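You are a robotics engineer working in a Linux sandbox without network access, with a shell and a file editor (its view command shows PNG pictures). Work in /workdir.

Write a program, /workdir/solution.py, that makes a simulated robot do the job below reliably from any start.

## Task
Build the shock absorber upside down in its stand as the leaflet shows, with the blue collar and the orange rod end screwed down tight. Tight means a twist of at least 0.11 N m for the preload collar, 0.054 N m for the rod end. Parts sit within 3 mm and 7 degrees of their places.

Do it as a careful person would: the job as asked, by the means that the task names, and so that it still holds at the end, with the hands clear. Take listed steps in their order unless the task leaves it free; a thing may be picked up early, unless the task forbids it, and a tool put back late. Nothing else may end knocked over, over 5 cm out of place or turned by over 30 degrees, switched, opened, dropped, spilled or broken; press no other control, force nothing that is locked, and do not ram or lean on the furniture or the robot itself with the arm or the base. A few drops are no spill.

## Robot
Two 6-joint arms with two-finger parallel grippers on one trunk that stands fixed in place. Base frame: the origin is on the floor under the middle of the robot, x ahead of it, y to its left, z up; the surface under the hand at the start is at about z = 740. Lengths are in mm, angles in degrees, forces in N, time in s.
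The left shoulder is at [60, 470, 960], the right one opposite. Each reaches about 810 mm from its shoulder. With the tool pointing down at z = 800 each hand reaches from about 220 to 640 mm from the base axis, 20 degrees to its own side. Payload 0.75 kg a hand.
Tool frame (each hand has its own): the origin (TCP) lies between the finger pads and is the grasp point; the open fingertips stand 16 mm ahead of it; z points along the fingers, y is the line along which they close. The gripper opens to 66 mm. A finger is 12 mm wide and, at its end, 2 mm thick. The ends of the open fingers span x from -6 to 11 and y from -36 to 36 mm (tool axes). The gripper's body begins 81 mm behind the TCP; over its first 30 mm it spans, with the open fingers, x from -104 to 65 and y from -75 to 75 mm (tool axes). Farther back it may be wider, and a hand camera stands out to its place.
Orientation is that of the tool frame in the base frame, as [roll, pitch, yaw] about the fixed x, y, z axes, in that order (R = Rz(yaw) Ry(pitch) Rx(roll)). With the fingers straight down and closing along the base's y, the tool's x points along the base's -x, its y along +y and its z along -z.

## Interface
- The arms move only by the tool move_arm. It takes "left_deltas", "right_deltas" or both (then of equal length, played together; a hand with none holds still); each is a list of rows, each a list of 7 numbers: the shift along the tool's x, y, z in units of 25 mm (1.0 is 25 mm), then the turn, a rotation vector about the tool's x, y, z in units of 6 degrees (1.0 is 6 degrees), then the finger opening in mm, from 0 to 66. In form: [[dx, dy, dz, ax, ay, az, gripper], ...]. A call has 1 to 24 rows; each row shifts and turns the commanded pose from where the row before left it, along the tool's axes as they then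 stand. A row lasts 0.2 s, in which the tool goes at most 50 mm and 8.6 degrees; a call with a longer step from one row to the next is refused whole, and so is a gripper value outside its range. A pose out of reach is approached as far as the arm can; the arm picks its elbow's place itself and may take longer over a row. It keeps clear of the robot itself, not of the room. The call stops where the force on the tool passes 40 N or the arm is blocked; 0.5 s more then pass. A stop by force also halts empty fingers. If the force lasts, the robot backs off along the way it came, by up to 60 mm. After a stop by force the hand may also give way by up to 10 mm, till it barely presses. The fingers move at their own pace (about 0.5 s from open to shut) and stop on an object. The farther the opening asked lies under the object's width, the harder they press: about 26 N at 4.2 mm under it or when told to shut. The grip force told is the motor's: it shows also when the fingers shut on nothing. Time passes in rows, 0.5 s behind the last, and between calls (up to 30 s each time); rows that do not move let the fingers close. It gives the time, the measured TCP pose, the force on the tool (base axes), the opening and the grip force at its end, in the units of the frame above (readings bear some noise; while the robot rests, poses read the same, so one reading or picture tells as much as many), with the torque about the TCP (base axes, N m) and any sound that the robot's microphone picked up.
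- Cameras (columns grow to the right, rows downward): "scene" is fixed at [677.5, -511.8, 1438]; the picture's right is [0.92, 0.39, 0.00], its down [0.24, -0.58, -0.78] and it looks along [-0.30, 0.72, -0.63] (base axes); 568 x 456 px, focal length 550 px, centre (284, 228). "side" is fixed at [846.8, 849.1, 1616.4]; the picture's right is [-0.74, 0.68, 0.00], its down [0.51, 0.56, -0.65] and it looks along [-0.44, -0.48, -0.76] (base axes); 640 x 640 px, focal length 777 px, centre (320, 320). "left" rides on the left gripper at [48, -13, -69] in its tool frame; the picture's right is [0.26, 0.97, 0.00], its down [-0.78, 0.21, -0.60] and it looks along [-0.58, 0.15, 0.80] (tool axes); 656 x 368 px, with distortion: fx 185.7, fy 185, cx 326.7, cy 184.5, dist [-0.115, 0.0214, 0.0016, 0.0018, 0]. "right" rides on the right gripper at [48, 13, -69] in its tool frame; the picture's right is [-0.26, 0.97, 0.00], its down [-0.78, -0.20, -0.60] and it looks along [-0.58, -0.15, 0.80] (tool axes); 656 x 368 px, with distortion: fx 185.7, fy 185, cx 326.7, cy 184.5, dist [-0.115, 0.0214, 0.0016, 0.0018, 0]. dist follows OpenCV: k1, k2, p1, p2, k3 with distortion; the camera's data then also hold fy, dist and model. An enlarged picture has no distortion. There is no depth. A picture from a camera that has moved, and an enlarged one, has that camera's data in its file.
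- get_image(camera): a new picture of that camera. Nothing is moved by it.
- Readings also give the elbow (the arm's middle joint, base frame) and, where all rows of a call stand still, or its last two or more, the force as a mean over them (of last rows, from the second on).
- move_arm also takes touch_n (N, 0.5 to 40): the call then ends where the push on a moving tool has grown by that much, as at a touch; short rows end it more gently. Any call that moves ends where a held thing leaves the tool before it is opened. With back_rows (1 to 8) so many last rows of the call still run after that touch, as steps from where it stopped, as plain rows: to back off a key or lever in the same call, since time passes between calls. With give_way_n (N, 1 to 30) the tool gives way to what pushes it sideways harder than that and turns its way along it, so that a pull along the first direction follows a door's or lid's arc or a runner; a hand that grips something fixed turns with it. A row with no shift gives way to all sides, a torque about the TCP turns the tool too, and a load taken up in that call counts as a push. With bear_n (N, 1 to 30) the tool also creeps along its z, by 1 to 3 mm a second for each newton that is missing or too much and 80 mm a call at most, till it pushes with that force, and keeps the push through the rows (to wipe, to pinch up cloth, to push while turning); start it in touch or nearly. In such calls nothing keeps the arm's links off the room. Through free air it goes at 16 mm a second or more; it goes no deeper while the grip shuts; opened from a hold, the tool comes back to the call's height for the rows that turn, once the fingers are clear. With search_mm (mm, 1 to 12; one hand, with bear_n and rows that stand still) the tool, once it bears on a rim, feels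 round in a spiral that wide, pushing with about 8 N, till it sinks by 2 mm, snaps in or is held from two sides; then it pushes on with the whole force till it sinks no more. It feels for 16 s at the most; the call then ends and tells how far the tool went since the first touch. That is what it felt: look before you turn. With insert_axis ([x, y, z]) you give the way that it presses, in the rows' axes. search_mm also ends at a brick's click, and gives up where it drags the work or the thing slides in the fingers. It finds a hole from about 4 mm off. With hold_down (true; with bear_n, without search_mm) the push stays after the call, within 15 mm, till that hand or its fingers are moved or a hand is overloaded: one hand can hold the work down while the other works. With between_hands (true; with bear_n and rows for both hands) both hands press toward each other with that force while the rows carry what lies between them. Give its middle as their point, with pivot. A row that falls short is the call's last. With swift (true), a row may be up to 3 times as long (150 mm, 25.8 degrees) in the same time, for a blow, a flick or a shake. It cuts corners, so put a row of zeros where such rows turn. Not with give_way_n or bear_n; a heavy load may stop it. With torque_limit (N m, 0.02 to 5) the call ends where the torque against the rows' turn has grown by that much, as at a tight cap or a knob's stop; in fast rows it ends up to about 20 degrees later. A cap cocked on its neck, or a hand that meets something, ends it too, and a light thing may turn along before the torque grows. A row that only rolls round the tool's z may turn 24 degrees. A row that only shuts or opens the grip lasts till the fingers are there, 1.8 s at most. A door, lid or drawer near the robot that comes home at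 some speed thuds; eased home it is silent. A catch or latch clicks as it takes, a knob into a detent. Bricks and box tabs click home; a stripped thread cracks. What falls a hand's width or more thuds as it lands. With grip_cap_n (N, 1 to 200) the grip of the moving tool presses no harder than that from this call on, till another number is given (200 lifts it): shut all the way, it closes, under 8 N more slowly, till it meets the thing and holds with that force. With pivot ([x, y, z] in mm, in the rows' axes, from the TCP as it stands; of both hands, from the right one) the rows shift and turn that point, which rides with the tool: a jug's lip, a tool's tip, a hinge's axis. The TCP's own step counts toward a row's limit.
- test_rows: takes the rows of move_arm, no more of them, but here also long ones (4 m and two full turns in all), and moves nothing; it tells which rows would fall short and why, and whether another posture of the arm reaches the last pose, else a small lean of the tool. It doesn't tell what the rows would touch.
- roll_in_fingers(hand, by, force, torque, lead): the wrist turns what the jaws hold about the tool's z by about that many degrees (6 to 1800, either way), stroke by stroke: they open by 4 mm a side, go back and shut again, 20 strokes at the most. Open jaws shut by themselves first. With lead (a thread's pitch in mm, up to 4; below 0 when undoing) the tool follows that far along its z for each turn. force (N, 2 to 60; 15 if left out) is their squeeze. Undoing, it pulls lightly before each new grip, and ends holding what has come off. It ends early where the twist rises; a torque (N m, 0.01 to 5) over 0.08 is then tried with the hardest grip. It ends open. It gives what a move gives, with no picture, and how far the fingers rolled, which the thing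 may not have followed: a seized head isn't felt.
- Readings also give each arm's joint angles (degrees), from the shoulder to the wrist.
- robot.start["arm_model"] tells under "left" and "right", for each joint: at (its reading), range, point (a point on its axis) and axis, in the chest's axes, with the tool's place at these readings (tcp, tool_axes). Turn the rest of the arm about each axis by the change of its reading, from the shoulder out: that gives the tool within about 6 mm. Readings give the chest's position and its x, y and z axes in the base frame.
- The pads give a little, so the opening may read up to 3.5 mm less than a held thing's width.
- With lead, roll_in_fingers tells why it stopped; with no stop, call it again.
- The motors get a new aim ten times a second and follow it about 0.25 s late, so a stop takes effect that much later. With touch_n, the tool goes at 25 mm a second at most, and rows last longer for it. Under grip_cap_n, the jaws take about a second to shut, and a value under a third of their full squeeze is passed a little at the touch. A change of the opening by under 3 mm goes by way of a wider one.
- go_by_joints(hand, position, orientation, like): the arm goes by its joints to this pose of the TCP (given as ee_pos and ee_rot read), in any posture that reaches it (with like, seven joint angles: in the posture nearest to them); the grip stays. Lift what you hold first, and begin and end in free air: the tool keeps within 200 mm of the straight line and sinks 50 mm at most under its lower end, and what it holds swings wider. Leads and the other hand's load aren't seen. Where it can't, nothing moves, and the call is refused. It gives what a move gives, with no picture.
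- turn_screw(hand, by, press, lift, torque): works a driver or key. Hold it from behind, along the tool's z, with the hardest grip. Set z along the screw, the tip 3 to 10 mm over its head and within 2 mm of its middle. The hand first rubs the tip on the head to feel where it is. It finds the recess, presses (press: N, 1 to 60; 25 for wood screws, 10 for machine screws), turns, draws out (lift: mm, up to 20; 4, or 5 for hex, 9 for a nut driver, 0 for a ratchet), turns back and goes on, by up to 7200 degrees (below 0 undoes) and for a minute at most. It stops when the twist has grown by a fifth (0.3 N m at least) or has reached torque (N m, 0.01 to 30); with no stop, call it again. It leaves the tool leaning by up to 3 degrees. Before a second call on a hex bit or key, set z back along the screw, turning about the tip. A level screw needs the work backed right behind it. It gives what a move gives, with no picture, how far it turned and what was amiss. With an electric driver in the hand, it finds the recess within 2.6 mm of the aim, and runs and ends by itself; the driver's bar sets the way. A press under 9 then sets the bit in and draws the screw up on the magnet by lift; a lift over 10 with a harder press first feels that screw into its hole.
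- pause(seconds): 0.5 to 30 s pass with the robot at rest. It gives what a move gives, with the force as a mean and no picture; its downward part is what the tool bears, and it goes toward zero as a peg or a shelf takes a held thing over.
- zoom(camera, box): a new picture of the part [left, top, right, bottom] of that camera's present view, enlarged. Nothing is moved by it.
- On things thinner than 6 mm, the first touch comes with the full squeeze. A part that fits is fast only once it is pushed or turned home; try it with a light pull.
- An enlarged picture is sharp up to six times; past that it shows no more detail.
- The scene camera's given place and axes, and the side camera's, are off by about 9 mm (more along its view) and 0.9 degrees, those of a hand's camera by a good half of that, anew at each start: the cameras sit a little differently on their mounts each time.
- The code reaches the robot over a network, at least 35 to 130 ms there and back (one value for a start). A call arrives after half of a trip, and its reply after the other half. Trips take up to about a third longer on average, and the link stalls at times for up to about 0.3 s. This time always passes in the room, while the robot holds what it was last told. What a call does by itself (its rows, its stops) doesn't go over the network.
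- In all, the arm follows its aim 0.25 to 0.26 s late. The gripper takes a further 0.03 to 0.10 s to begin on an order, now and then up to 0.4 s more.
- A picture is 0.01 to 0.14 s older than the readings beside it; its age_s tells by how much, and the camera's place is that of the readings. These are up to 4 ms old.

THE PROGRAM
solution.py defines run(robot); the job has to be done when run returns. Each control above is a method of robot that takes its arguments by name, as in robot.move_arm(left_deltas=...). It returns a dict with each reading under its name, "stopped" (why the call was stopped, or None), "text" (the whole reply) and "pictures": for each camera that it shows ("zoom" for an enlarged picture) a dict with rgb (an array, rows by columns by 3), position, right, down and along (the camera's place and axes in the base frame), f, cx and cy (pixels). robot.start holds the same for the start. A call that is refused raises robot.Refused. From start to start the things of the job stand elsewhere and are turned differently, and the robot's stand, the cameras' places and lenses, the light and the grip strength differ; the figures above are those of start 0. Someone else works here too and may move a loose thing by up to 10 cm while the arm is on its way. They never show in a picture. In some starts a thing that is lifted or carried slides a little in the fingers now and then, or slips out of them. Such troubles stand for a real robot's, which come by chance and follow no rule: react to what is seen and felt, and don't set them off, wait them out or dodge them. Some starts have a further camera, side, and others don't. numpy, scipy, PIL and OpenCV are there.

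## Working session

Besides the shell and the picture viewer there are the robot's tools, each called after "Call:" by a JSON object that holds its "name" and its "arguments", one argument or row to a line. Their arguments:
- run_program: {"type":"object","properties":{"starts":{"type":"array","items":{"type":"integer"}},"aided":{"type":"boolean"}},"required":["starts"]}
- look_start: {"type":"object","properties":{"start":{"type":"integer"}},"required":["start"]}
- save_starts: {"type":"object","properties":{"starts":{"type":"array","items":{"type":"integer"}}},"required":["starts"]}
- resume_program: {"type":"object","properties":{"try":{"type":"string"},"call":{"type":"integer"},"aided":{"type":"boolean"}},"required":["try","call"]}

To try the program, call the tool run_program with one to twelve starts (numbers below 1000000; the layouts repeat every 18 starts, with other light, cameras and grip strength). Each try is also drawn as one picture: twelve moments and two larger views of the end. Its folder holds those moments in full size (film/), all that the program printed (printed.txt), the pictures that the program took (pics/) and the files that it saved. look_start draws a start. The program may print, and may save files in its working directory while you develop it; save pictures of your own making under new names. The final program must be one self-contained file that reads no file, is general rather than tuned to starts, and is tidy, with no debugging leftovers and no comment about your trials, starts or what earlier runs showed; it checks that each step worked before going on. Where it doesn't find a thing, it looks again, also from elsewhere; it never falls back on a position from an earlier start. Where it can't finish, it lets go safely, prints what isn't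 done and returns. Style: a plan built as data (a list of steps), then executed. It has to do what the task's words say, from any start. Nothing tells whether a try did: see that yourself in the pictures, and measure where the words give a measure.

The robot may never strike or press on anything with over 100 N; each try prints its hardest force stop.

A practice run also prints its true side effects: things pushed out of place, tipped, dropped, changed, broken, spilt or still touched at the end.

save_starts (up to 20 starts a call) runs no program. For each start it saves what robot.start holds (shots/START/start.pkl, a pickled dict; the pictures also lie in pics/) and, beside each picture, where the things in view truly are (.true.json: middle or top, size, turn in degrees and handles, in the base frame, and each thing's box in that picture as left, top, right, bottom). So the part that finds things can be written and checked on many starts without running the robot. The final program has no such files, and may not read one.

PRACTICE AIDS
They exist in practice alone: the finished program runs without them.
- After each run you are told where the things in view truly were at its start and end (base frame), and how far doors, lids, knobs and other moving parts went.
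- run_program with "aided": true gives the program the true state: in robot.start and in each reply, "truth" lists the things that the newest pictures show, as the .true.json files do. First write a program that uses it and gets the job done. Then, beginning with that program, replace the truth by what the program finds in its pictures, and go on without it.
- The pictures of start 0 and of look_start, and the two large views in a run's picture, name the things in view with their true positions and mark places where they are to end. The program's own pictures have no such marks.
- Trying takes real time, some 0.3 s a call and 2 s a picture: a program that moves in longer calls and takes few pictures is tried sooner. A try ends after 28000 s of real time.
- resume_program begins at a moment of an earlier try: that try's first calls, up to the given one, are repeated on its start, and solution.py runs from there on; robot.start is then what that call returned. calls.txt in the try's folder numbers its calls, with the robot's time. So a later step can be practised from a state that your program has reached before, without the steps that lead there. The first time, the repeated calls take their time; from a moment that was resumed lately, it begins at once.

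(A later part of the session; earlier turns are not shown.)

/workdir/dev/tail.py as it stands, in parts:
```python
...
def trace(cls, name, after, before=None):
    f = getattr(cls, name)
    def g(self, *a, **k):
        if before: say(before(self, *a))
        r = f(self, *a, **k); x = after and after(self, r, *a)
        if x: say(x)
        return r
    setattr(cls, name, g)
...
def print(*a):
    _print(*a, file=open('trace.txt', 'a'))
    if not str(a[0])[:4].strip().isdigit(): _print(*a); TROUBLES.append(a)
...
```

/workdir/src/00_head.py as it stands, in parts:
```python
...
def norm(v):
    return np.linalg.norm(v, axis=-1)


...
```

```bash
cd /workdir; awk '$1>=405 && $1<=600' runs/036_start191/trace.txt | grep -v "^ *[0-9]* *see stand" | cut -c1-210 | head -170
```

```text
 406       see bump stop 0.87 [376.6 120.1 831. ] y50.3 t0.3 | err [ 5.6 -3.9 -1. ] y-61 t0
 406 STEP put the coil spring on  t=675 real=1182 cpu=94 slid=[0. 0. 0.]
 406     grasp coil spring 18.1 right direct=False lean 115 q [ 42. -15.  33.  21.  55. 127.]
 411     travel right [492. -33. 844.] err [-6.4  2.5 -9.9] q [ 40. -28.  46.  21.  58. 125.]
 412       see coil spring 0.29 [494.7  -5.4 754.7] y95.9 t87.3 | err [ 3.7 -5.4  2.7] y175 t90
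 412       see coil spring 0.07 [494.8   4.7 771.2] y2.8 t0.2 | err [ 3.8  4.7 19.2] y175 t90
 412       see coil spring 0.29 [494.7  -5.4 754.7] y-6.0 t92.7 | err [ 3.7 -5.4  2.7] y175 t90
 412       see coil spring 0.13 [496.5  -5.5 752.2] y12.7 t96.1 | err [ 5.5 -5.5  0.2] y175 t90
 412       see coil spring 0.03 [496.6  -4.9 753.8] y28.5 t91.8 | err [ 5.6 -4.9  1.8] y175 t90
 412       see coil spring 0.00 [507.3  -0.6 752.6] y50.3 t91.8 | err [16.3 -0.6  0.6] y175 t90
 412       see coil spring 0.00 none
 412       see coil spring 0.00 none
 412       see coil spring 0.00 none
 412       see coil spring 0.00 [481.1   8.3 752.6] y108.7 t89.6 | err [-9.9  8.3  0.6] y175 t90
 412       see coil spring 0.01 [507.5 -13.7 752.6] y118.9 t88.2 | err [ 16.5 -13.7   0.6] y175 t90
 412       see coil spring 0.01 [502.  -11.2 752.7] y134.6 t91.8 | err [ 11.  -11.2   0.7] y175 t90
 412       see coil spring 0.06 [492.7  -4.9 753.2] y148.5 t92.2 | err [ 1.7 -4.9  1.2] y175 t90
 412       see coil spring 0.38 [495.4  -5.3 754.3] y172.4 t85.6 | err [ 4.4 -5.3  2.3] y175 t90
 412     grasp coil spring 17.4 right direct=False lean 115 q [ 43. -15.  33.  19.  54. -48.]
 414     travel right [492. -29. 846.] err [ 0.7 -0.5 -2.3] q [ 40. -30.  47.  19.  56. -50.]
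 416       see coil spring 0.66 [494.1  -5.6 753. ] y175.2 t90.2 | err [ 3.1 -5.6  1. ] y175 t90
 417       settle [-0.4 -2.8 14. ] [ 0.8  0.8 -0.6] ang 0.3 F2
 426       settle [ 1.  -1.2  2.1] [ 1.   0.2 -1. ] [ 1.   0.3 -1.1] [-1.2 -0.2 -2.4] [-1.1 -0.3 -5.3] [ 0.2 -0.7 -4.1] [-0.6  1.4  0.9] [-2.2  0.8  0.3] [ 0.3 -1.5  1.1] ang 0.1 F-2
 427       see coil spring 0.74 [494.1  -5.  752.4] y175.0 t90.2 | err [ 3.1 -5.   0.4] y175 t90
 435       settle [ 0.3 -2.   1.7] [0.9 0.7 4.9] [1.6 1.3 4.5] [-2.6 -0.5 -3.9] [ 0.7 -2.2 -3.7] [-0.7 -1.3 -3.1] [-0.2 -0.6 -2.5] [-0.6  1.3  1.7] [1.6 0.9 4.2] ang 0.4 F2
 436     grasp coil spring 17.8 right direct=False lean 115 q [ 42. -16.  35.  21.  53. 128.]
 438     travel right [491. -35. 844.] err [0.9 0.1 0.2] q [ 40. -30.  48.  21.  56. 126.]
 439       see coil spring 0.29 [494.6  -5.2 755. ] y79.5 t87.9 | err [ 3.6 -5.2  3. ] y175 t90
 439       see coil spring 0.11 [501.7   2.1 771.1] y0.4 t0.5 | err [10.7  2.1 19.1] y175 t90
 439       see coil spring 0.29 [494.7  -5.2 755. ] y-5.3 t92.0 | err [ 3.7 -5.2  3. ] y175 t90
 439       see coil spring 0.08 [494.1  -4.6 752.9] y15.5 t91.9 | err [ 3.1 -4.6  0.9] y175 t90
 439       see coil spring 0.02 [491.1  -5.7 752.4] y30.2 t94.3 | err [ 0.1 -5.7  0.4] y175 t90
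 439       see coil spring 0.00 [505.2  -0.7 752.8] y44.7 t85.8 | err [14.2 -0.7  0.8] y175 t90
 439       see coil spring 0.00 none
 439       see coil spring 0.00 none
 439       see coil spring 0.00 none
 439       see coil spring 0.00 none
 439       see coil spring 0.01 [483.4   2.9 752.6] y125.5 t87.6 | err [-7.6  2.9  0.6] y175 t90
 439       see coil spring 0.00 [494.   -4.7 752.7] y136.9 t87.4 | err [ 3.  -4.7  0.7] y175 t90
 439       see coil spring 0.07 [495.2  -4.7 752.1] y149.6 t88.8 | err [ 4.2 -4.7  0.1] y175 t90
 439       see coil spring 0.37 [494.5  -5.  754.3] y170.7 t87.3 | err [ 3.5 -5.   2.3] y175 t90
 439     grasp coil spring 17.7 right direct=False lean 115 q [ 43. -17.  37.  19.  51. 132.]
 440     travel right [490. -34. 844.] err [-0.9  0.4  1.1] q [ 40. -32.  50.  20.  54. 130.]
 442       see coil spring 0.26 [494.5  -5.2 754.4] y129.3 t89.4 | err [ 3.5 -5.2  2.4] y175 t90
 443     recognise coil spring True [493.5  -5.3 752.7] y84.5 t90.0 | err [ 2.5 -5.3  0.7] y175 t90
 443     grasp coil spring 17.8 right direct=False lean 115 q [ 42. -16.  35.  21.  53. 128.]
 444     travel right [491. -35. 844.] err [ 0.8 -0.6 -3.9] q [ 40. -30.  48.  21.  56. 126.]
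 445       see coil spring 0.31 [494.6  -5.4 754.9] y70.6 t88.2 | err [ 3.6 -5.4  2.9] y175 t90
 445       see coil spring 0.10 [496.7   2.4 771.1] y2.9 t0.4 | err [ 5.7  2.4 19.1] y175 t90
 445       see coil spring 0.29 [494.6  -5.3 755. ] y-5.6 t92.0 | err [ 3.6 -5.3  3. ] y175 t90
 445       see coil spring 0.08 [492.2  -4.5 752.2] y14.9 t94.2 | err [ 1.2 -4.5  0.2] y175 t90
 445       see coil spring 0.05 [494.4  -5.1 753.7] y28.7 t98.6 | err [ 3.4 -5.1  1.7] y175 t90
 445       see coil spring 0.00 none
 445       see coil spring 0.00 none
 445       see coil spring 0.00 none
 445       see coil spring 0.00 none
 445       see coil spring 0.00 none
 445       see coil spring 0.01 [481.6   5.  752.8] y117.8 t90.0 | err [-9.4  5.   0.8] y175 t90
 445       see coil spring 0.00 [494.3  -5.1 752.5] y136.2 t87.8 | err [ 3.3 -5.1  0.5] y175 t90
 445       see coil spring 0.07 [495.3  -5.  752.2] y150.2 t88.9 | err [ 4.3 -5.   0.2] y175 t90
 445       see coil spring 0.36 [494.7  -5.1 754.3] y171.0 t86.5 | err [ 3.7 -5.1  2.3] y175 t90
 445     grasp coil spring 17.7 right direct=False lean 115 q [ 43. -17.  37.  19.  51. 132.]
 446     travel right [490. -35. 844.] err [ 0.1 -0.1  0.1] q [ 40. -32.  50.  20.  54. 130.]
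 448       see coil spring 0.28 [494.5  -5.4 754.1] y-178.2 t90.2 | err [ 3.5 -5.4  2.1] y175 t90
 449     recognise coil spring True [493.8  -4.4 752.7] y84.5 t90.0 | err [ 2.8 -4.4  0.7] y175 t90
 449     grasp coil spring 17.9 right direct=False lean 115 q [ 42. -16.  35.  21.  53. 128.]
 450     travel right [491. -34. 844.] err [ 0.1  1.6 -0.8] q [ 40. -30.  47.  20.  56. 127.]
 451       see coil spring 0.31 [494.9  -5.3 755.2] y57.3 t88.4 | err [ 3.9 -5.3  3.2] y175 t90
 451       see coil spring 0.12 [501.6   2.9 771.1] y-8.3 t0.2 | err [10.6  2.9 19.1] y175 t90
 451       see coil spring 0.32 [494.9  -5.3 755.2] y-5.5 t91.7 | err [ 3.9 -5.3  3.2] y175 t90
 451       see coil spring 0.09 [496.9  -5.2 752.7] y14.7 t92.0 | err [ 5.9 -5.2  0.7] y175 t90
 451       see coil spring 0.02 [496.9  -4.7 754.1] y30.6 t94.6 | err [ 5.9 -4.7  2.1] y175 t90
 451       see coil spring 0.00 [505.7  -1.  753. ] y44.5 t85.8 | err [14.7 -1.   1. ] y175 t90
 451       see coil spring 0.00 none
 451       see coil spring 0.00 none
 451       see coil spring 0.00 none
 451       see coil spring 0.00 none
 451       see coil spring 0.00 [482.6   2.8 752.3] y124.2 t95.0 | err [-8.4  2.8  0.3] y175 t90
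 451       see coil spring 0.01 [496.2  -5.8 752.5] y135.0 t87.0 | err [ 5.2 -5.8  0.5] y175 t90
 451       see coil spring 0.07 [492.9  -4.5 752.9] y150.8 t93.9 | err [ 1.9 -4.5  0.9] y175 t90
 451       see coil spring 0.38 [494.4  -5.2 754.7] y171.1 t88.6 | err [ 3.4 -5.2  2.7] y175 t90
 451     grasp coil spring 17.7 right direct=False lean 115 q [ 43. -17.  37.  20.  51. 132.]
 452     travel right [490. -35. 844.] err [ 0.4 -1.  -1.2] q [ 40. -31.  50.  20.  54. 129.]
 454       see coil spring 0.28 [494.4  -5.2 754.4] y174.1 t90.0 | err [ 3.4 -5.2  2.4] y175 t90
 455     recognise coil spring True [493.4  -3.4 752.7] y84.4 t90.0 | err [ 2.4 -3.4  0.7] y175 t90
 455     grasp coil spring 17.9 right direct=False lean 115 q [ 43. -16.  35.  21.  54. 128.]
 456     travel right [490. -33. 844.] err [ 2.7 -0.7 -3. ] q [ 40. -30.  47.  21.  56. 127.]
 457       see coil spring 0.29 [495.   -5.3 754.8] y86.9 t88.3 | err [ 4.  -5.3  2.8] y175 t90
 457       see coil spring 0.10 [502.4   2.  771.1] y5.7 t0.5 | err [11.4  2.  19.1] y175 t90
 457       see coil spring 0.30 [495.   -5.2 754.8] y-5.4 t91.8 | err [ 4.  -5.2  2.8] y175 t90
 457       see coil spring 0.10 [495.7  -5.1 753.2] y12.4 t89.3 | err [ 4.7 -5.1  1.2] y175 t90
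 457       see coil spring 0.06 [495.1  -4.9 754. ] y26.5 t98.5 | err [ 4.1 -4.9  2. ] y175 t90
 457       see coil spring 0.00 none
 457       see coil spring 0.01 [481.4 -12.6 752.4] y58.6 t92.3 | err [ -9.6 -12.6   0.4] y175 t90
 457       see coil spring 0.00 none
 457       see coil spring 0.00 none
 457       see coil spring 0.01 [480.2  10.1 753.1] y101.0 t88.9 | err [-10.8  10.1   1.1] y175 t90
 457       see coil spring 0.00 none
 457       see coil spring 0.00 [494.7  -5.  752.5] y136.8 t88.0 | err [ 3.7 -5.   0.5] y175 t90
 457       see coil spring 0.07 [495.3  -5.  752.7] y152.1 t90.2 | err [ 4.3 -5.   0.7] y175 t90
 457       see coil spring 0.35 [495.  -5. 754.] y169.0 t86.8 | err [ 4. -5.  2.] y175 t90
 457     grasp coil spring 17.6 right direct=False lean 115 q [ 43. -17.  37.  19.  50. 134.]
 458     travel right [489. -34. 844.] err [ 0.2 -0.6 -0.5] q [ 40. -32.  50.  20.  53. 131.]
 460       see coil spring 0.27 [494.4  -5.1 754.5] y173.5 t89.8 | err [ 3.4 -5.1  2.5] y175 t90
 461     recognise coil spring True [493.5  -5.2 752.7] y84.7 t90.0 | err [ 2.5 -5.2  0.7] y175 t90
 467     travel left [391. 104. 920.] err [ 4.6  2.1 -9.4] q [-48. -47.  61.   1.  77.   2.]
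 469       see coil spring 0.00 none
 470     travel left [373.  99. 920.] err [-0.7 -1.4 -0.6] q [-50. -50.  65.  -0.  75.  50.]
 472       see coil spring 0.00 none
 473     travel left [398. 121. 920.] err [0.4 0.1 0.2] q [-46. -50.  64.   0.  76. -46.]
 475       see coil spring 0.00 none
 476     travel left [ 300.  150. 1045.] err [-3.3 -0.   0.6] q [-54. -71.  72.   0.  89. -39.]
 479     travel left [ 380.  110. 1045.] err [ 1.9  1.9 -2.4] q [-49. -56.  51.   2.  91. -34.]
 482     travel left [ 430.  130. 1045.] err [-0.   1.   0.1] q [-45. -59.  56.   7.  80. -31.]
 488     travel right [ 300. -150. 1045.] err [-3.1  3.7 -5.9] q [ 54. -70.  72.  -1.  89.  39.]
 491     travel right [ 380. -110. 1045.] err [ 2.  -2.8  0.4] q [ 49. -57.  51.  -3.  92.  34.]
 494     travel right [ 430. -130. 1045.] err [-0.9  3.1 -1. ] q [ 46. -59.  56.  -7.  80.  31.]
 496     recognise coil spring True [495.2  -5.7 752.7] y85.0 t90.0 | err [ 4.2 -5.7  0.7] y175 t90
 496     recognise rod end True [ 451.  -113.9  759.3] y89.6 t0.0 | err [ 6.  -3.9  0.3] y89 t0
 496     recognise spring seat True [320.9 -86.  749.4] y91.8 t26.4 | err [ 5.9 -4.   3.4] y4 t0
 496     grasp coil spring 45.0 left direct=False lean 60 q [-41. -25.  58. -31.  32. -99.]
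 502     travel left [479.  66. 837.] err [  0.3   1.2 -10.4] q [-38. -40.  72. -32.  34. -96.]
 503       see coil spring 0.52 [495.2  -2.1 754. ] y62.6 t89.1 | err [ 4.2 -2.1  2. ] y175 t90
 503       see coil spring 0.12 [487.5   2.2 771. ] y7.7 t0.2 | err [-3.5  2.2 19. ] y175 t90
 503       see coil spring 0.51 [495.2  -2.1 754. ] y-5.0 t90.9 | err [ 4.2 -2.1  2. ] y175 t90
 503       see coil spring 0.11 [488.6  -2.7 753.2] y12.9 t92.8 | err [-2.4 -2.7  1.2] y175 t90
 503       see coil spring 0.02 [484.4  -5.9 752.6] y29.6 t95.8 | err [-6.6 -5.9  0.6] y175 t90
 503       see coil spring 0.01 [506.9   1.7 752.3] y46.0 t93.2 | err [15.9  1.7  0.3] y175 t90
 503       see coil spring 0.00 none
 503       see coil spring 0.00 none
 503       see coil spring 0.00 none
 503       see coil spring 0.00 none
 503       see coil spring 0.01 [507.1 -11.2 752.7] y125.2 t87.5 | err [ 16.1 -11.2   0.7] y175 t90
 503       see coil spring 0.01 [505.5  -8.8 752.6] y136.3 t84.0 | err [14.5 -8.8  0.6] y175 t90
 503       see coil spring 0.06 [503.1  -6.  752.7] y151.8 t82.8 | err [12.1 -6.   0.7] y175 t90
 503       see coil spring 0.51 [495.3  -2.2 753.7] y174.7 t89.3 | err [ 4.3 -2.2  1.7] y175 t90
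 503     grasp coil spring 45.7 left direct=False lean 60 q [-41. -26.  59. -32.  31. -98.]
 504     travel left [479.  69. 837.] err [ 2.6  2.6 -1.9] q [-37. -41.  73. -33.  34. -95.]
 506       see coil spring 0.50 [495.2  -2.1 753.1] y-160.7 t91.2 | err [ 4.2 -2.1  1.1] y175 t90
 507       settle [0.  6.6 8.4] [-0.4  0.1  1.1] ang 0.2 F2
 510       settle [-0.7  2.1  3.4] [ 1.3 -0.9 -0.5] [-0.3 -0.6 -0.9] ang 0.4 F3
 511       see coil spring 0.33 [494.7  -2.8 752.7] y-28.4 t90.4 | err [ 3.7 -2.8  0.7] y175 t90
 512     recognise coil spring True [494.7  -2.8 752.7] y84.5 t90.0 | err [ 3.7 -2.8  0.7] y175 t90
 513     grasp coil spring 45.7 left direct=False lean 60 q [-41. -26.  59. -32.  32. -97.]
 514     travel left [479.  69. 837.] err [ 0.4 -4.   3.7] q [-38. -41.  72. -33.  35. -95.]
 515       see coil spring 0.48 [495.4  -2.  754.1] y128.5 t89.0 | err [ 4.4 -2.   2.1] y175 t90
 515       see coil spring 0.10 [488.4   0.3 771.2] y-0.6 t0.3 | err [-2.6  0.3 19.2] y175 t90
 515       see coil spring 0.45 [495.3  -2.3 754.5] y-4.4 t95.2 | err [ 4.3 -2.3  2.5] y175 t90
 515       see coil spring 0.13 [490.2  -2.7 753.4] y14.1 t92.2 | err [-0.8 -2.7  1.4] y175 t90
 515       see coil spring 0.01 [483.8  -5.9 752.8] y26.4 t91.1 | err [-7.2 -5.9  0.8] y175 t90
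 515       see coil spring 0.01 [506.9   1.8 752.4] y45.1 t94.9 | err [15.9  1.8  0.4] y175 t90
 515       see coil spring 0.00 none
 515       see coil spring 0.00 none
 515       see coil spring 0.00 none
 515       see coil spring 0.00 none
 515       see coil spring 0.00 [506.8 -10.1 753. ] y121.0 t83.9 | err [ 15.8 -10.1   1. ] y175 t90
 515       see coil spring 0.01 [507.4  -8.  752.5] y138.9 t83.4 | err [16.4 -8.   0.5] y175 t90
 515       see coil spring 0.09 [500.7  -3.8 753.6] y151.8 t87.6 | err [ 9.7 -3.8  1.6] y175 t90
 515       see coil spring 0.49 [495.4  -2.  754.1] y174.7 t89.0 | err [ 4.4 -2.   2.1] y175 t90
 515     grasp coil spring 45.7 left direct=False lean 60 q [-41. -26.  59. -32.  31. -98.]
 516     travel left [479.  69. 837.] err [0.9 1.3 0.2] q [-38. -41.  73. -32.  34. -95.]
 518       see coil spring 0.49 [495.2  -1.9 753.1] y-154.6 t91.7 | err [ 4.2 -1.9  1.1] y175 t90
 519       settle [ 0.1  7.5 10.4] [-0.1 -1.5  0.3] ang 0.2 F1
 523       settle [-0.   0.6  4.6] [ 2.4 -1.2  0.6] [ 0.7 -2.4  0.4] [ 0.2  0.4 -0.6] ang 0.6 F2
 524       see coil spring 0.36 [494.8  -2.3 752.7] y104.5 t89.8 | err [ 3.8 -2.3  0.7] y175 t90
 524       settle [ 0.6  0.8 -0.2] ang 0.6 F0
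 525       grip left 0 -> 24.4
 526       see coil spring 0.47 [495.9  -2.4 750.8] y-97.6 t92.2 | err [ 4.9 -2.4 -1.2] y175 t90
 526       see coil spring 0.48 [495.9  -2.5 750.8] y-97.4 t92.4 | err [ 4.9 -2.5 -1.2] y175 t90
 526       in hand [ 3.   0.1 14.5] axis [-50.6   0.2] gap 24.4
```

```bash
cd /workdir/dev; export OMP_NUM_THREADS=1 OPENBLAS_NUM_THREADS=1; cat raw.py; cat ev.py; python raw.py 036_start191:412,416,442,448,503,511
```

```text
import sys,pickle,cv2,numpy as np
ims=[]
for a in sys.argv[1:]:
    run,calls=a.split(':');L=pickle.load(open(f'/workdir/runs/{run}/log.pkl','rb'))
    for c in calls.split(','):
        p=list(L[int(c)][2]['pictures'].values())[0];im=cv2.imdecode(p['rgb'],1)
        s=500/max(im.shape[:2]);im=cv2.resize(im,None,fx=s,fy=s,interpolation=cv2.INTER_AREA);o=np.zeros((500,500,3),np.uint8);o[:im.shape[0],:im.shape[1]]=im
        cv2.putText(o,f'{run[-3:]}:{c}',(5,20),0,.6,(0,255,0),2);ims.append(o)
while len(ims)%3: ims.append(ims[0]*0)
cv2.imwrite('/workdir/v/a.jpg',np.vstack([np.hstack(ims[i:i+3]) for i in range(0,len(ims),3)]))
from lib import *
ims=[];lab=[]
args=sys.argv[1:];N=int(os.environ.get('N',400));G=float(os.environ.get('G',.7))
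for run,calls in zip(args[::2],args[1::2]):
    L=loadrun(run);E=events(run)
    for c in eval('['+calls+']'):
        es=[e for e in E if e['call']==c and e['pose'] is not None]
        if not es:
            v=view_at(L,c);ims.append(cv2.resize(v.bgr,(N,N)));lab.append(f'{run[9:]}:{c}');continue
        e=max(es,key=lambda e:e['merit']);v=view_at(L,c,e['blinds']);k=KINDS[e['kind']];P=e['pose']
        lk=v.likeness(k.shape,P,np.zeros((1,3)),1.2)[0]/k.contrast;ins=v.shows(carry(P,np.vstack([p.corners for p in k.shape if p.colour]))).mean()
        print(run,c,k.name,f"merit {e['merit']:.2f} agree {v.agreement(k.shape,P):.2f} like {lk:.2f} sight {ins:.2f}",v.size)
        ims.append(draw(v.bgr,v,[(k.shape,P)],G,crop=(k.middle(P),float(os.environ.get('Z',1.3))*np.hypot(k.radius,k.height/2)+5,N)));lab.append(f"{run[9:]}:{c} {e['merit']:.2f}")
montage(ims,min(len(ims),1600//N),N,'/workdir/v/a.jpg',lab)
```

```bash
cd /workdir/src; cat 20_vision.py
```

```text
# ------------------------------------------------------------------ vision

def ramp(value, low, high):
    return np.clip((value - low) / (high - low), 0, 1)


def sample(image, pixels):
    return cv2.remap(image, pixels.astype(np.float32), None, cv2.INTER_LINEAR, borderMode=cv2.BORDER_REPLICATE)


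# Colours by log(red / green), log(green / blue) and lightness, all against the table's.
COLOURS = {
    "blue": lambda r, y, light: ramp(-r - y, 0.25, 0.55),
    "red": lambda r, y, light: ramp(r - abs(y), 0.2, 0.5),
    "orange": lambda r, y, light: ramp(r, 0.25, 0.45) * ramp(y, 0.15, 0.35),
    "yellow": lambda r, y, light: ramp(y - 2 * abs(r), 0.06, 0.2),
    "cream": lambda r, y, light: (np.interp(y, [0.02, 0.1, 0.22, 0.35], [0, 1, 1, 0])
                                  * ramp(abs(r - 0.04), 0.16, 0.08) * ramp(light, 0.15, 0.3)),
    "bench": lambda r, y, light: ramp(light, 0.4, 0.55) * ramp(abs(r) + abs(y), 0.3, 0.2),
    "dark": lambda r, y, light: ramp(-np.log(light), 0, 2) * ramp(abs(r + y), 0.6, 0.3),
    "grey": lambda r, y, light: ramp(-np.log(light), 0, 2) * ramp(abs(r + y), 0.6, 0.3) * ramp(light, 0.25, 0.4),
}


class View:
    """An enlarged picture, with its camera's pose and the blinds (shape, pose) that hide part of it."""

    def __init__(self, picture, camera, blinds=()):
        self.camera = camera
        self.blinds = list(blinds)
        self.focal = picture["f"]
        self.centre = np.array([picture["cx"], picture["cy"]]) - 0.5
        rgb = picture["rgb"].astype(np.float32) + 6
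        self.size = np.array(rgb.shape[1::-1])
        soft = cv2.GaussianBlur(rgb, (0, 0), 1.2)
        white = self._white(soft[::4, ::4].reshape(-1, 3))
        self.plain = cv2.GaussianBlur(rgb, (0, 0), 0.8) / white
        self.tones = np.sqrt(self.plain)
        red, green, blue = np.moveaxis(np.log(soft / white), 2, 0)
        self._hues = red - green, green - blue, (soft / white).mean(2)
        self._colours = {}

    @staticmethod
    def _white(pixels):
        """The colour of the table, taken from the light and nearly grey pixels."""
        tint = pixels.max(1) / pixels.min(1)
        grey = pixels[tint <= max(1.3, np.percentile(tint, 20))]
        light = grey.mean(1)
        level = np.percentile(light, 80)
        plain = grey[(light > 0.6 * level) & (grey.max(1) < 252)]
        cast = np.median(unit(plain if len(plain) > 50 else grey), 0)
        return (cast / cast.mean() * level).astype(np.float32)

    def behind(self, blinds):
        """The same view with further blinds."""
        view = copy(self)
        view.blinds = self.blinds + list(blinds)
        return view

    def colour(self, name):
        """How much each pixel has the named colour, from 0 to 1."""
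        if name not in self._colours:
            image = COLOURS[name](*self._hues).astype(np.float32)
            if name == "yellow":  # close the gaps between the spring's coils
                width = int(self.focal / 60) * 2 + 1
                disc = cv2.getStructuringElement(cv2.MORPH_ELLIPSE, (width, width))
                image = cv2.morphologyEx(image, cv2.MORPH_CLOSE, disc)
            self._colours[name] = image
        return self._colours[name]

    def project(self, points):
        local = (points - origin(self.camera)) @ self.camera[:3, :3]
        return local[..., :2] / np.maximum(local[..., 2:], 1) * self.focal + self.centre

    def scale(self, point):
        """Pixels per mm at a point."""
        return self.focal / max((point - origin(self.camera)) @ axis_of(self.camera), 30)

    def point(self, pixels, height):
        """The points at this height that the pixels show."""
        flat = (pixels - self.centre) / self.focal
        rays = flat @ self.camera[:3, :2].T + axis_of(self.camera)
        return origin(self.camera) + rays * (height - origin(self.camera)[2]) / np.minimum(rays[..., 2:], -1e-3)

    def patches(self, colour, radius, height):
        """The points at this height where a patch of a colour shows, the clearest first."""
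        small = cv2.resize(self.colour(colour), None, fx=0.25, fy=0.25, interpolation=cv2.INTER_AREA)
        size = radius * self.scale(self.point(self.size / 2, height)) / 4
        peaks = cv2.GaussianBlur(small, (0, 0), 0.65 * size) - cv2.GaussianBlur(small, (0, 0), 1.4 * size)
        rows, columns = np.nonzero((peaks == maximum_filter(peaks, int(size) + 3)) & (peaks > 0.05))
        order = np.argsort(-peaks[rows, columns])
        points = self.point(np.c_[columns, rows][order] * 4 + 1.5, height)
        return points[self.shows(points)]

    def shows(self, points):
        pixels = self.project(points)
        seen = ((pixels > 3) & (pixels < self.size - 4)).all(1)
        for shape, pose in self.blinds:
            back = inverse(pose)
            local, eye = carry(back, points), carry(back, origin(self.camera))
            rays = unit(local - eye)
            for piece in shape:
                near = seen & ((rays @ (piece.middle - eye)) ** 2 > norm(piece.middle - eye) ** 2 - piece.span ** 2)
                if near.any():
                    seen[near] = ~piece.hides(local[near], eye, 0.4)
        return seen

    def outline(self, shape, pose, spacing=3.0):
        """For each piece, samples of its visible outline: own points, pixels and outward normals."""
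        eye = carry(inverse(pose), origin(self.camera))
        for piece in shape:
            ends = piece.outline(eye)
            if not len(ends):
                continue
            span = np.diff(self.project(carry(pose, ends)), axis=1)[:, 0]
            total = np.r_[0, np.cumsum(np.minimum(norm(span), 1000))]
            at = np.arange(spacing / 2, total[-1], spacing)
            k = np.searchsorted(total, at) - 1
            share = ((at - total[k]) / np.diff(total)[k])[:, None]
            points = ends[k, 0] * (1 - share) + ends[k, 1] * share
            seen = self.shows(carry(pose, points))
            for other in shape:
                if other is not piece:
                    seen &= ~other.hides(points, eye)
            if seen.any():
                pixels = self.project(carry(pose, points[seen]))
                normals = unit(span[k[seen], ::-1]) * [1, -1]
                outward = ((pixels - self.project(carry(pose, piece.middle))) * normals).sum(1)
                yield piece, points[seen], pixels, normals * np.sign(outward)[:, None]

    def likeness(self, shape, pose, shifts, reach=2.0):
        """For each shift of a pose, how much more the shape's colours show inside its outline than outside."""
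        total, count = np.zeros(len(shifts)), 6
        scale = self.scale(origin(pose))
        for piece, points, _, normals in self.outline(shape, pose, max(3.0, scale * reach / 2)):
            if piece.colour:
                pixels = self.project(carry(pose, points) + shifts[:, None])
                for step in np.array([-1.5, -1.0, -0.5, 0.5, 1.0, 1.5]) * reach * scale:
                    total -= np.sign(step) * sample(self.colour(piece.colour), pixels + step * normals).sum(1) / 3
                count += len(points)
        return total / count

    def boldness(self, shape, pose, shifts):
        """For each shift of a pose, the share of the shape's outline across which the picture changes."""
        _, points, _, normals = zip(*self.outline(shape, pose, 6.0), (None, np.zeros((1, 3)), None, np.zeros((1, 2))))
        pixels = self.project(carry(pose, np.vstack(points)) + shifts[:, None])
        across = np.vstack(normals) * 0.5 * self.scale(origin(pose))
        steps = [norm(sample(self.tones, pixels + step) - sample(self.tones, pixels - step))
                 for step in (across, across[:, ::-1] * [1, -1])]
        return ramp(steps[0] - steps[1], 0, 0.2).mean(1)

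    def edges(self, shape, pose, window):
        """Seek the picture's edge across each sample of a shape's outline.

        Gives the samples in the shape's frame, and for each its normal in the
        picture, the edge's pixel, how clear that edge is, and its say in a
        vote, in which a small piece counts for more than its length.
        """
        steps = np.arange(-window - 2, window + 3)
        found = [(np.zeros((0, 3)), np.zeros((0, 2)), np.zeros((0, 2)), np.zeros(0), np.zeros(0))]
        for piece, points, pixels, normals in self.outline(shape, pose):
            lines = pixels[:, None] + steps[:, None] * normals[:, None]
            along = normals[:, None, ::-1] * [1, -1]

            def slope(image):
                profile = sum(sample(image, lines + side * along) for side in (-1, 0, 1))
                return (profile[:, :-2] - profile[:, 2:]) / 3

            contrast, clarity = norm(slope(self.plain)), norm(slope(self.tones))
            fading = slope(self.colour(piece.colour)) if piece.colour else np.zeros(clarity.shape)
            contrast, clarity = (np.hypot(each, 0.15 * np.maximum(fading, 0)) for each in (contrast, clarity))
            appeal = (np.minimum(clarity, 0.15) + 0.1 * clarity) * (1 + np.clip(6 * fading, -0.7, 2))
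            peak = (contrast[:, 1:-1] >= contrast[:, :-2]) & (contrast[:, 1:-1] >= contrast[:, 2:])
            best = np.argmax(peak * appeal[:, 1:-1] * np.exp(-0.5 * (steps[2:-2] / window) ** 2), 1)
            rows = np.arange(len(best))
            a, b, c = (contrast[rows, best + i] for i in range(3))
            offset = steps[best + 2] + 0.5 * np.clip((a - c) / (a - 2 * b + c - 1e-9), -1, 1)
            weights = peak[rows, best] * ramp(clarity[rows, best + 1], 0.02, 0.08)
            say = np.full(len(points), (len(points) + 10) ** -0.5)
            found.append((points, normals, pixels + offset[:, None] * normals, weights, say))
        return [np.concatenate(column) for column in zip(*found)]

    def misses(self, edges, pose):
        """By how many pixels the samples of a shape at pose miss their edges."""
        points, normals, pixels = edges[:3]
        return ((self.project(carry(pose, points)) - pixels) * normals).sum(1)

    def agreement(self, shape, pose):
        """The share of a shape's visible outline that the picture bears out."""
        tolerance = max(1.3, 0.35 * self.scale(origin(pose)))
        edges = self.edges(shape, pose, int(round(2.5 * tolerance)))
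        borne_out = ramp(abs(self.misses(edges, pose)), 1.6 * tolerance, 0.4 * tolerance) * ramp(edges[3], 0, 0.3)
        return borne_out @ edges[4] / (edges[4].sum() + 0.5)


def softened(misses, scale):
    """Residuals under a Cauchy loss."""
    return np.sign(misses) * np.sqrt(np.log1p((misses / scale) ** 2))


def fit(sights, pose, spread, about, slack=2.0):
    """Fit a pose to sights (view, shape), starting up to slack mm off.

    spread tells how far pose may be off, along and around the axes of the frame about.
    """
    rest = inverse(about) @ pose

    def moved(x):
        step = np.eye(4)
        step[:3, 3] = (x * spread)[:3]
        step[:3, :3] = cv2.Rodrigues(np.radians(x * spread)[3:])[0]
        return about @ step @ rest

    def residuals(x):
        now = moved(x)
        return np.concatenate([x] + [0.6 * edges[3] * softened(view.misses(edges, now), 0.2 * window)
                                     for view, edges, window in matches])

    x = np.zeros(6)
    for stage in np.linspace(1, 0, 6):
        matches = []
        for view, shape in sights:
            window = int(round(2.4 * max(1.5, slack * view.scale(origin(pose)) / 2.4) ** stage))
            matches.append((view, view.edges(shape, moved(x), window), window))
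        x = least_squares(residuals, x, method="lm", max_nfev=60).x
    return moved(x)


def grid(*ranges):
    return np.array(list(product(*ranges)), float)


def ranked(findings):
    """Pairs of a score and a pose, the best first."""
    return sorted(findings, key=lambda finding: -finding[0])


def on_bench(point):
    return 150 < point[0] < 680 and abs(point[1]) < 700


def merit(view, kind, pose, palest):
    """From 0 to 1, how surely a picture shows a thing at this pose.

    Where the outline is clear, glare may leave as little of its colour as the share palest.
    """
    likeness = view.likeness(kind.shape, pose, np.zeros((1, 3)), 1.2)[0] / kind.contrast
    agreement = view.agreement(kind.shape, pose)
    return agreement * ramp(likeness, 0.1, np.interp(agreement, [0.48, 0.68], [0.85, palest]))


def spot(view, kind, allowed=on_bench):
    """The best (merit, pose) for a thing that rests on the bench, anywhere in a picture."""
    reach = np.clip(kind.radius / 5, 1.5, 3.0)
    shifts = grid(range(-4, 5), range(-4, 5), [0]) * reach
    guesses = []
    for patch in [p for p in view.patches(kind.colour, kind.patch_radius, TABLE + kind.patch[2]) if allowed(p)][:7]:
        tried = []
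        for pose in kind.attitudes():
            middle = carry(pose, kind.patch)
            pose = shift(view.point(view.project(patch), TABLE + 2 + middle[2]) - middle) @ pose
            likeness = view.likeness(kind.shape, pose, shifts, reach)
            tried.append((likeness.max() / kind.contrast, shift(shifts[likeness.argmax()]) @ pose))
        guesses += [(min(likeness, 1) - 0.05 * rank, pose) for rank, (likeness, pose) in enumerate(ranked(tried))]
    guesses = ranked(guesses)
    likely = [pose for likeness, pose in guesses[:6] if likeness > max(0.25, 0.55 * guesses[0][0])]
    tilt = 12 if kind.may_lean() else 3
    sure, pose = refine(view, kind, likely, np.array([8, 8, 4, tilt, tilt, 10]), 1.5 * reach, palest=0.85)
    coloured = np.vstack([piece.corners for piece in kind.shape if piece.colour])
    return sure and sure * ramp(view.shows(carry(pose, coloured)).mean(), 0.2, 0.7), pose


def refine(view, kind, guesses, spread, slack=2.0, shifts=np.zeros((1, 3)), axes=np.eye(4), palest=0.35):
    """The best (merit, pose) to be had from these guesses, each first shifted to where its colours are."""
    found = [(0.0, None)]
    for pose in guesses:
        likeness = view.likeness(kind.shape, pose, shifts) / kind.contrast - 0.003 * norm(shifts)
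        pose = shift(shifts[likeness.argmax()]) @ pose
        about = shift(kind.middle(pose) - origin(axes)) @ axes
        pose = fit([(view, kind.shape)], pose, spread, about, slack)
        found.append((merit(view, kind, pose, palest), pose))
    return ranked(found)[0]
```

View /workdir/v/a.jpg

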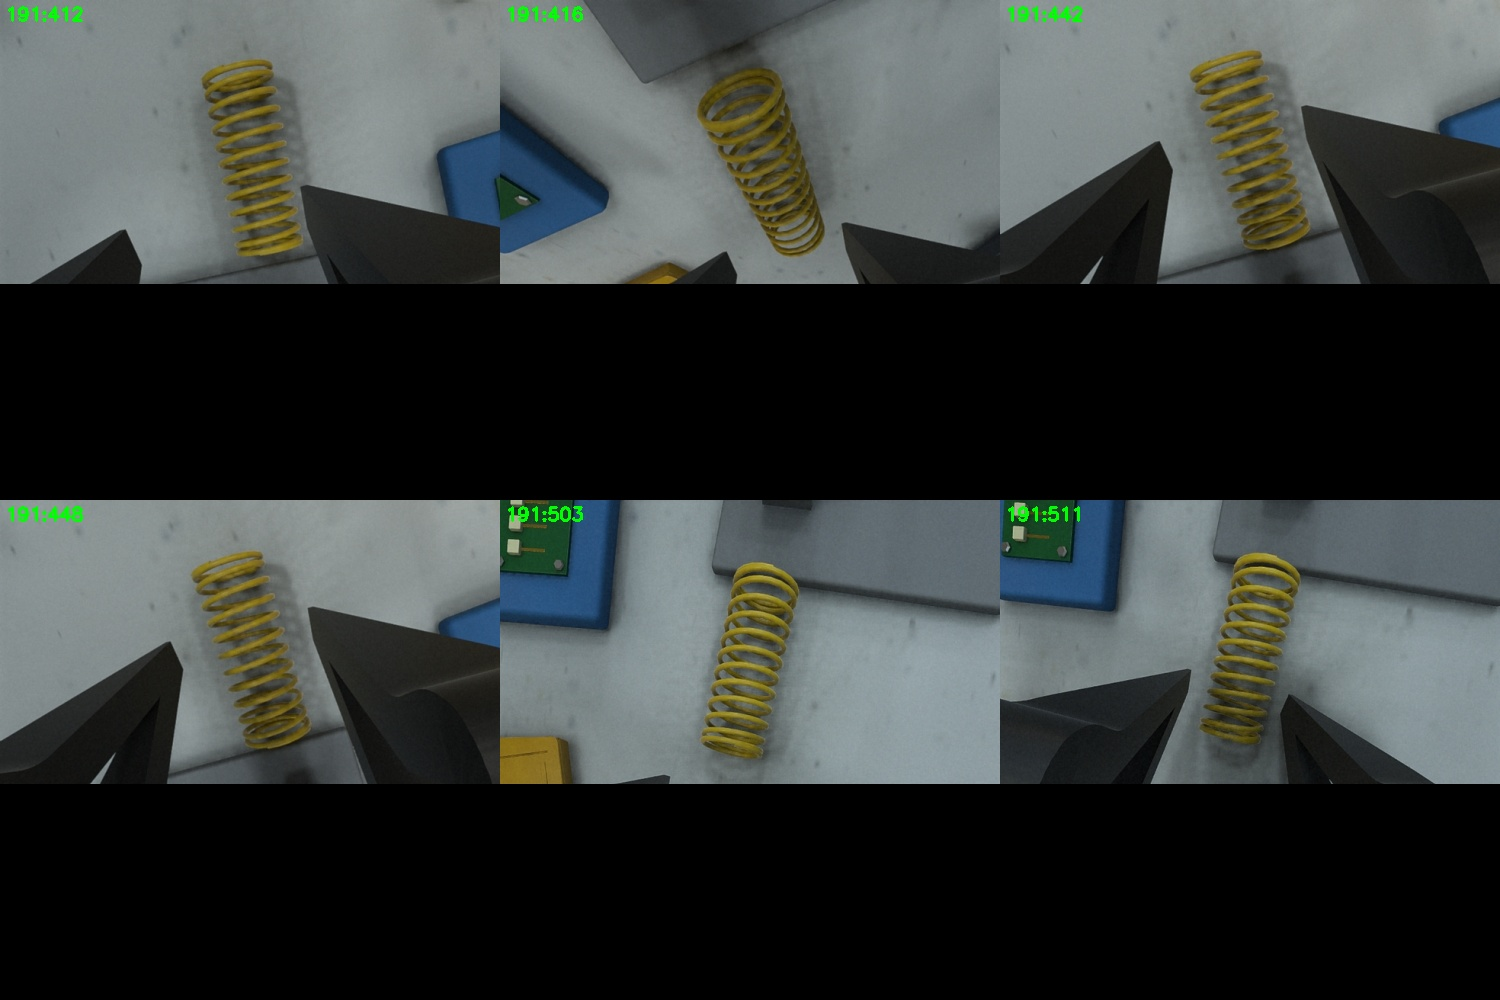

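```bash
cd /workdir/src; grep -n -i -B1 -A4 "spring" 10_shapes.py | head -80; cat ../dev/lib.py
```

```text
163-                 7, 10.5, "cream", (0, 0, 5), 7, 0.6, (0,), tuple(range(0, 180, 30)), True)
164:SPRING = Kind("coil spring", [drum(0.85, 63.15, 12.7, "yellow"), hole(63.15, 11.1), hole(-0.85, 11.1, FLIP)],
165-              13, 64, "yellow", (0, 0, 34), 18, 0.55, (0,), tuple(range(0, 180, 15)), True)
166:SEAT = Kind("spring seat", [drum(0, 4, 9.1, "dark"), drum(4, 11.5, 14.4, "dark"), hole(11.5, 14.4), hole(11.8, 2.9),
167-                            hole(0, 9.1, FLIP), hole(0, 2.8, FLIP)],
168-            14.4, 12, "dark", (0, 0, 7), 14, 0.35, (0,), tuple(range(0, 360, 30)))
169-ROD_END = Kind("rod end", [drum(0, 8.5, 6, "orange"),
170-                           tag([(8.5, 5.8), (15, 7.8), (21, 7.9), (24, 7.05), (26.6, 4.9)], 7.7, "orange"),
--
174-               rolls=(0, 90))
175:PARTS = (BODY, COLLAR, BUMP_STOP, SPRING, SEAT, ROD_END)
176-
177-
178-@dataclass(frozen=True)
179-class Handling:
--
220-    BUMP_STOP: Handling((14, 14), 6, 86.3, 36, 20, 20),
221:    SPRING: Handling((26, 26), 48, 49.5, 25, 20),
222-    SEAT: Handling((29, 29), 7, 109.3, 13, 20, 30),
223-    ROD_END: Handling((16, 8), 16.5, 122.5, 5.5, 0, 10, pad_x=0.5, thread=3, pitch=0.5, twist=0.14, press=7),
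224-}
225-
import glob,sys,pickle,time,os
sys.path.insert(0,'/workdir')
for _f in sorted(glob.glob('/workdir/src/*.py')): exec(compile(open(_f).read(),_f,'exec'))
from lg import pics
from mont import montage
np.set_printoptions(precision=2,suppress=True,linewidth=200)
def loadrun(r): return pickle.load(open(sorted(glob.glob(f'/workdir/runs/{r}/log.pkl'))[-1],'rb'))
def draw(bgr,view,items,gamma=.6,k=1,crop=None):
    im=(255*(bgr/255.)**gamma).astype(np.uint8)
    o=np.zeros(2)
    if crop is not None:
        c,h,n=crop;u=view.project(c);h=h*view.scale(c);k=n/(2*h);o=u+.5-h
        im=cv2.warpAffine(im,np.array([[k,0,(.5-o[0])*k-.5],[0,k,(.5-o[1])*k-.5]]),(n,n),flags=cv2.INTER_CUBIC)
    else: im=cv2.resize(im,None,fx=k,fy=k,interpolation=cv2.INTER_CUBIC)
    for shape,pose in items:
        tol=max(1.3,.25*view.scale(origin(pose)));e=view.edges(shape,pose,int(round(2.5*tol)));m=view.misses(e,pose)
        for u,mm,w in zip(view.project(carry(pose,e[0])),m,e[3]):
            x,y=((u+.5-o)*k).astype(int)
            if x>=0 and y>=0: im[y:y+1+(k>1.5),x:x+1+(k>1.5)]=(0,255,0) if abs(mm)<tol and w>.2 else (0,0,255)
    return im
def vec(T): return np.r_[origin(T),rotation_vector(T)]
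def mk(x): return shift(x[:3])@turn(np.array(x[3:6]))
def nominal(start,h): return inverse(read_pose(start,h))@camera_pose(start['pictures'][h])
NAMES={'stand':'shock stand','holder':'shock parts holder','body':'shock body','collar':'preload collar','bump stop':'bump stop','spring':'coil spring','seat':'spring seat','rod end':'rod end'}
def survey_views(starts=(54,55,56,57,59,62,64,65,67),hands=('left',)):
    C=pickle.load(open('/workdir/dev/cams.pkl','rb'))
    for s in starts:
        L=loadrun(f'023_start{s}')
        for h in hands:
            K=Linkage(L[0][2],h);M,x,n=C[s][h]
            for p in pics(L):
                if p['kind']=='zoom' and p['cam']==h:
                    T=K.pose(K.angles(read_pose(p['read'],h))+x);p['v']=View(p,T@M,[(fingers(p['read'][h+'_finger_gap']),T)]);p['T']=C[s]['T'];p['s']=s;p['tool']=T;yield p
def close_views(S):
    M,x=pickle.load(open('/workdir/dev/cal.pkl','rb'))[30];K=Linkage(loadrun('005_start30')[0][2],'left')
    for r,c in S.items():
        for p in pics(loadrun(f'{r:03d}_start30')):
            if p['call'] in c and p['kind']=='zoom':
                T=K.pose(K.angles(read_pose(p['read'],'left'))+x);p['v']=View(p,T@M,[(fingers(p['read']['left_finger_gap']),T)]);p['T']={t['name']:t for t in p['truth']};p['s']=r;p['tool']=T;yield p
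def true_pose(p,n):
    t=p['T'].get(NAMES[n])
    return None if t is None else shift(np.array(t['centre'])-Z*t['size'][2]/2)@turn(Z,t['yaw'])
def bary(sh,pts):
    C=np.vstack([p.corners for p in sh]);o=np.cumsum([0]+[len(p.corners) for p in sh]);E=np.vstack([p.edges+k for k,p in zip(o,sh)]);a,b=C[E[:,0]],C[E[:,1]]
    t=np.clip(((pts[:,None]-a)*(b-a)).sum(2)/(((b-a)**2).sum(1)+1e-12),0,1);d=norm(a+t[...,None]*(b-a)-pts[:,None]);k=d.argmin(1);return E[k],t[np.arange(len(k)),k][:,None]
def fit_shape(make,f0,fs,obs,slacks=(2,1.5,1,.7,.5,.4,.4)):
    """obs: list of [view,pose,spread]; returns params, poses"""
    f0=np.array(f0,float);f=f0.copy();X_=np.zeros((len(obs),6));n=len(f)
    pose=lambda i,x:obs[i][1]@mk(x*obs[i][2])
    for sl in slacks:
        sh=make(f);C0=np.vstack([p.corners for p in sh]);dC=np.array([(np.vstack([p.corners for p in make(f+.01*e)])-C0)/.01 for e in np.eye(n)]);fb=f.copy()
        O=[]
        for i,(v,P,sp) in enumerate(obs):
            w=int(max(2,round(sl*v.scale(origin(P)))));e=v.edges(sh,pose(i,X_[i]),w);O.append((e,w,*bary(sh,e[0])))
        for it in range(5):
            N=n+6*len(obs);H=np.diag(np.r_[1/np.array(fs,float)**2*np.ones(n),np.ones(N-n)]);g=H@np.r_[f-f0,X_.ravel()]
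            for i,(e,w,E,t) in enumerate(O):
                def r(y):
                    C=C0+np.tensordot(y[:n]-fb,dC,1);return obs[i][0].misses([C[E[:,0]]*(1-t)+C[E[:,1]]*t,*e[1:]],pose(i,y[n:]))
                y=np.r_[f,X_[i]];r0=r(y);J=np.array([(r(y+1e-3*d)-r0)/1e-3 for d in np.eye(n+6)]).T;W=.36*e[3]**2/((.2*w)**2+r0**2);ix=np.r_[0:n,n+6*i:n+6*i+6]
                H[np.ix_(ix,ix)]+=J.T@(W[:,None]*J);g[ix]+=J.T@(W*r0)
            d=-np.linalg.solve(H,g);f=f+d[:n];X_+=d[n:].reshape(-1,6)
    return f,[pose(i,X_[i]) for i in range(len(obs))]
KINDS={k.name:k for k in (STAND,HOLDER,LEAFLET,*PARTS)}
def view_at(L,call,blinds=None):
    r=L[call][2];p=dict(r['pictures']['zoom']);bgr=cv2.imdecode(p['rgb'],1);p['rgb']=bgr[...,::-1]
    if blinds is None:
        h=L[call][1]['camera'];gap=next(l[2][h+'_finger_gap'] for l in L[call::-1] if h+'_finger_gap' in l[2]);blinds=[(gap,r['tool'])]
    v=View(p,r['camera'],[(KINDS[n].shape if isinstance(n,str) else fingers(n),P) for n,P in blinds]);v.bgr=bgr;return v
def events(run): return pickle.load(open(f'/workdir/runs/{run}/ev.pkl','rb'))
def truth_at(L,call):
    T={}
    for l in L[:call+1]:
        for t in l[2].get('truth',[]): T[t['name']]=t
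    return T
```

```bash
cd /workdir/dev; export OMP_NUM_THREADS=1 OPENBLAS_NUM_THREADS=1; cat > mer.py <<'E'
import glob,re,sys,numpy as np,collections
D=collections.defaultdict(list)
for f in sorted(sum([glob.glob(f'/workdir/runs/{b}_*/trace.txt') for b in sys.argv[1:]],[])):
    best={}
    for l in open(f):
        m=re.match(r'\s*(\d+)\s+see (.*?) (\d\.\d\d) \[(.*?)\] y(\S+) t(\S+) \| err \[(.*?)\] y(\S+) t(\d+)(.*)',l)
        if not m or 'old' in m[10]: continue
        e=np.linalg.norm(np.array(m[7].split(),float));t=float(m[6]);tt=float(m[9]);dt=min(abs(t-tt),abs(180-t-tt))
        k=(int(m[1]),m[2]);x=(float(m[3]),e,dt,f.split('/')[3][-12:],int(m[1]),tt)
        if k not in best or x>best[k]: best[k]=x
    for (c,n),x in best.items(): D[n].append(x)
for n,v in D.items():
    g=sorted(x for x in v if x[1]<22 and x[2]<20);b=sorted((x for x in v if not(x[1]<22 and x[2]<20)),reverse=True)
    print(n,len(g),'pct',np.percentile([x[0] for x in g],[1,3,10,50]).round(2),'below .35:',sum(x[0]<.35 for x in g),'in runs',len({x[3] for x in g if x[0]<.35}))
    print('   low',collections.Counter(x[3][:3]+x[3][-4:] for x in g if x[0]<.35).most_common(8))
    print('   false',[(x[0],round(x[1]),round(x[2]),x[3][:3]+x[3][-4:],x[4]) for x in b[:6]])
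E
python mer.py 030 033 034 035 036; sed -n 95,135p ../src/10_shapes.py
```

```text
holder 415 pct [0.57 0.62 0.66 0.77] below .35: 0 in runs 0
   low []
   false [(0.86, 30, 5, '030t134', 22), (0.86, 28, 5, '030t134', 18), (0.86, 25, 4, '036t193', 17), (0.85, 35, 4, '030t128', 22), (0.85, 28, 5, '034t170', 18), (0.85, 25, 4, '034t175', 18)]
stand 3578 pct [0.77 0.79 0.83 0.93] below .35: 0 in runs 0
   low []
   false [(0.99, 135, 0, '035t180', 105), (0.99, 22, 4, '036t116', 31), (0.99, 22, 3, '030t128', 31), (0.98, 23, 4, '030t129', 30), (0.97, 131, 0, '035t180', 363), (0.97, 131, 0, '035t180', 405)]
shock body 630 pct [0.68 0.73 0.77 0.83] below .35: 4 in runs 2
   low [('035t177', 3), ('034t159', 1)]
   false [(0.85, 135, 0, '035t180', 132), (0.84, 201, 0, '035t180', 94), (0.84, 142, 0, '035t180', 104), (0.83, 134, 1, '035t180', 112), (0.82, 202, 0, '035t180', 96), (0.81, 201, 0, '035t180', 101)]
preload collar 1151 pct [0.42 0.51 0.64 0.74] below .35: 3 in runs 3
   low [('034t150', 1), ('035t174', 1), ('030t133', 1)]
   false [(0.87, 144, 2, '035t180', 135), (0.75, 144, 1, '035t180', 138), (0.75, 143, 0, '035t180', 152), (0.73, 144, 0, '035t180', 148), (0.73, 144, 1, '035t180', 150), (0.71, 141, 0, '035t180', 154)]
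bump stop 652 pct [0.62 0.74 0.79 0.9 ] below .35: 0 in runs 0
   low []
   false [(0.7, 406, 43, '033t153', 547), (0.68, 14, 24, '030t134', 311), (0.5, 259, 76, '035t180', 305), (0.49, 258, 74, '035t180', 395), (0.48, 259, 73, '035t180', 530), (0.48, 257, 74, '035t180', 485)]
coil spring 611 pct [0.35 0.47 0.71 0.82] below .35: 6 in runs 2
   low [('036t191', 5), ('034t173', 1)]
   false []
spring seat 648 pct [0.23 0.68 0.72 0.8 ] below .35: 12 in runs 2
   low [('034t169', 6), ('034t171', 6)]
   false [(0.02, 338, 0, '034t169', 528), (0.02, 337, 0, '034t169', 458), (0.02, 330, 0, '034t169', 525), (0.01, 331, 0, '034t169', 455), (0.0, 86, 87, '035t165', 456)]
rod end 1300 pct [0.53 0.59 0.65 0.76] below .35: 1 in runs 1
   low [('030t127', 1)]
   false []
def gripper(gap):
    """The whole hand, in the tool's frame: fingers, their roots, rail, motor, camera and wrist."""
    roots = [slab(-75, -45, 66, 30, at=shift(Y * side * (gap / 2 + 20))) for side in (-1, 1)]
    return fingers(gap) + roots + [slab(-100, -75, 74, 154), slab(-138, -90, 76, 54, at=shift(X * -68)),
                                   slab(-100, -55, 36, 64, at=shift(X * 48)), slab(-225, -100, 70, 70)]


@dataclass(frozen=True, eq=False)
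class Kind:
    """A thing of the job. Its origin is the middle of its foot, z is up when it is in its place."""

    name: str
    shape: list
    radius: float
    height: float
    colour: str                 # the patch by which it is spotted: colour, middle and radius
    patch: tuple
    patch_radius: float
    contrast: float = 0.9       # the likeness to expect of it
    yaws: tuple = (0,)          # the ways to try it standing
    lying: tuple = ()           # the ways to try it lying
    reversible: bool = False    # whether both ends look alike
    rolls: tuple = (0,)         # the sides on which it may lie

    def corners(self):
        return np.vstack([piece.corners for piece in self.shape])

    def middle(self, pose):
        return carry(pose, Z * self.height / 2)

    def overturned(self, pose):
        return pose @ shift(Z * self.height) @ DOWN

    def may_lean(self):
        """Whether it is flat enough to rest aslant on an edge."""
        return self.height < self.radius < 20

    def attitudes(self, aslant=False):
        """The ways in which it may rest on the plane z = 0, with its middle over the origin."""
        poses = [turn(Z, yaw) for yaw in self.yaws]
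        poses += [turn(Z, yaw) @ turn(X, 90) @ turn(Z, roll) for yaw, roll in product(self.lying, self.rolls)]
```

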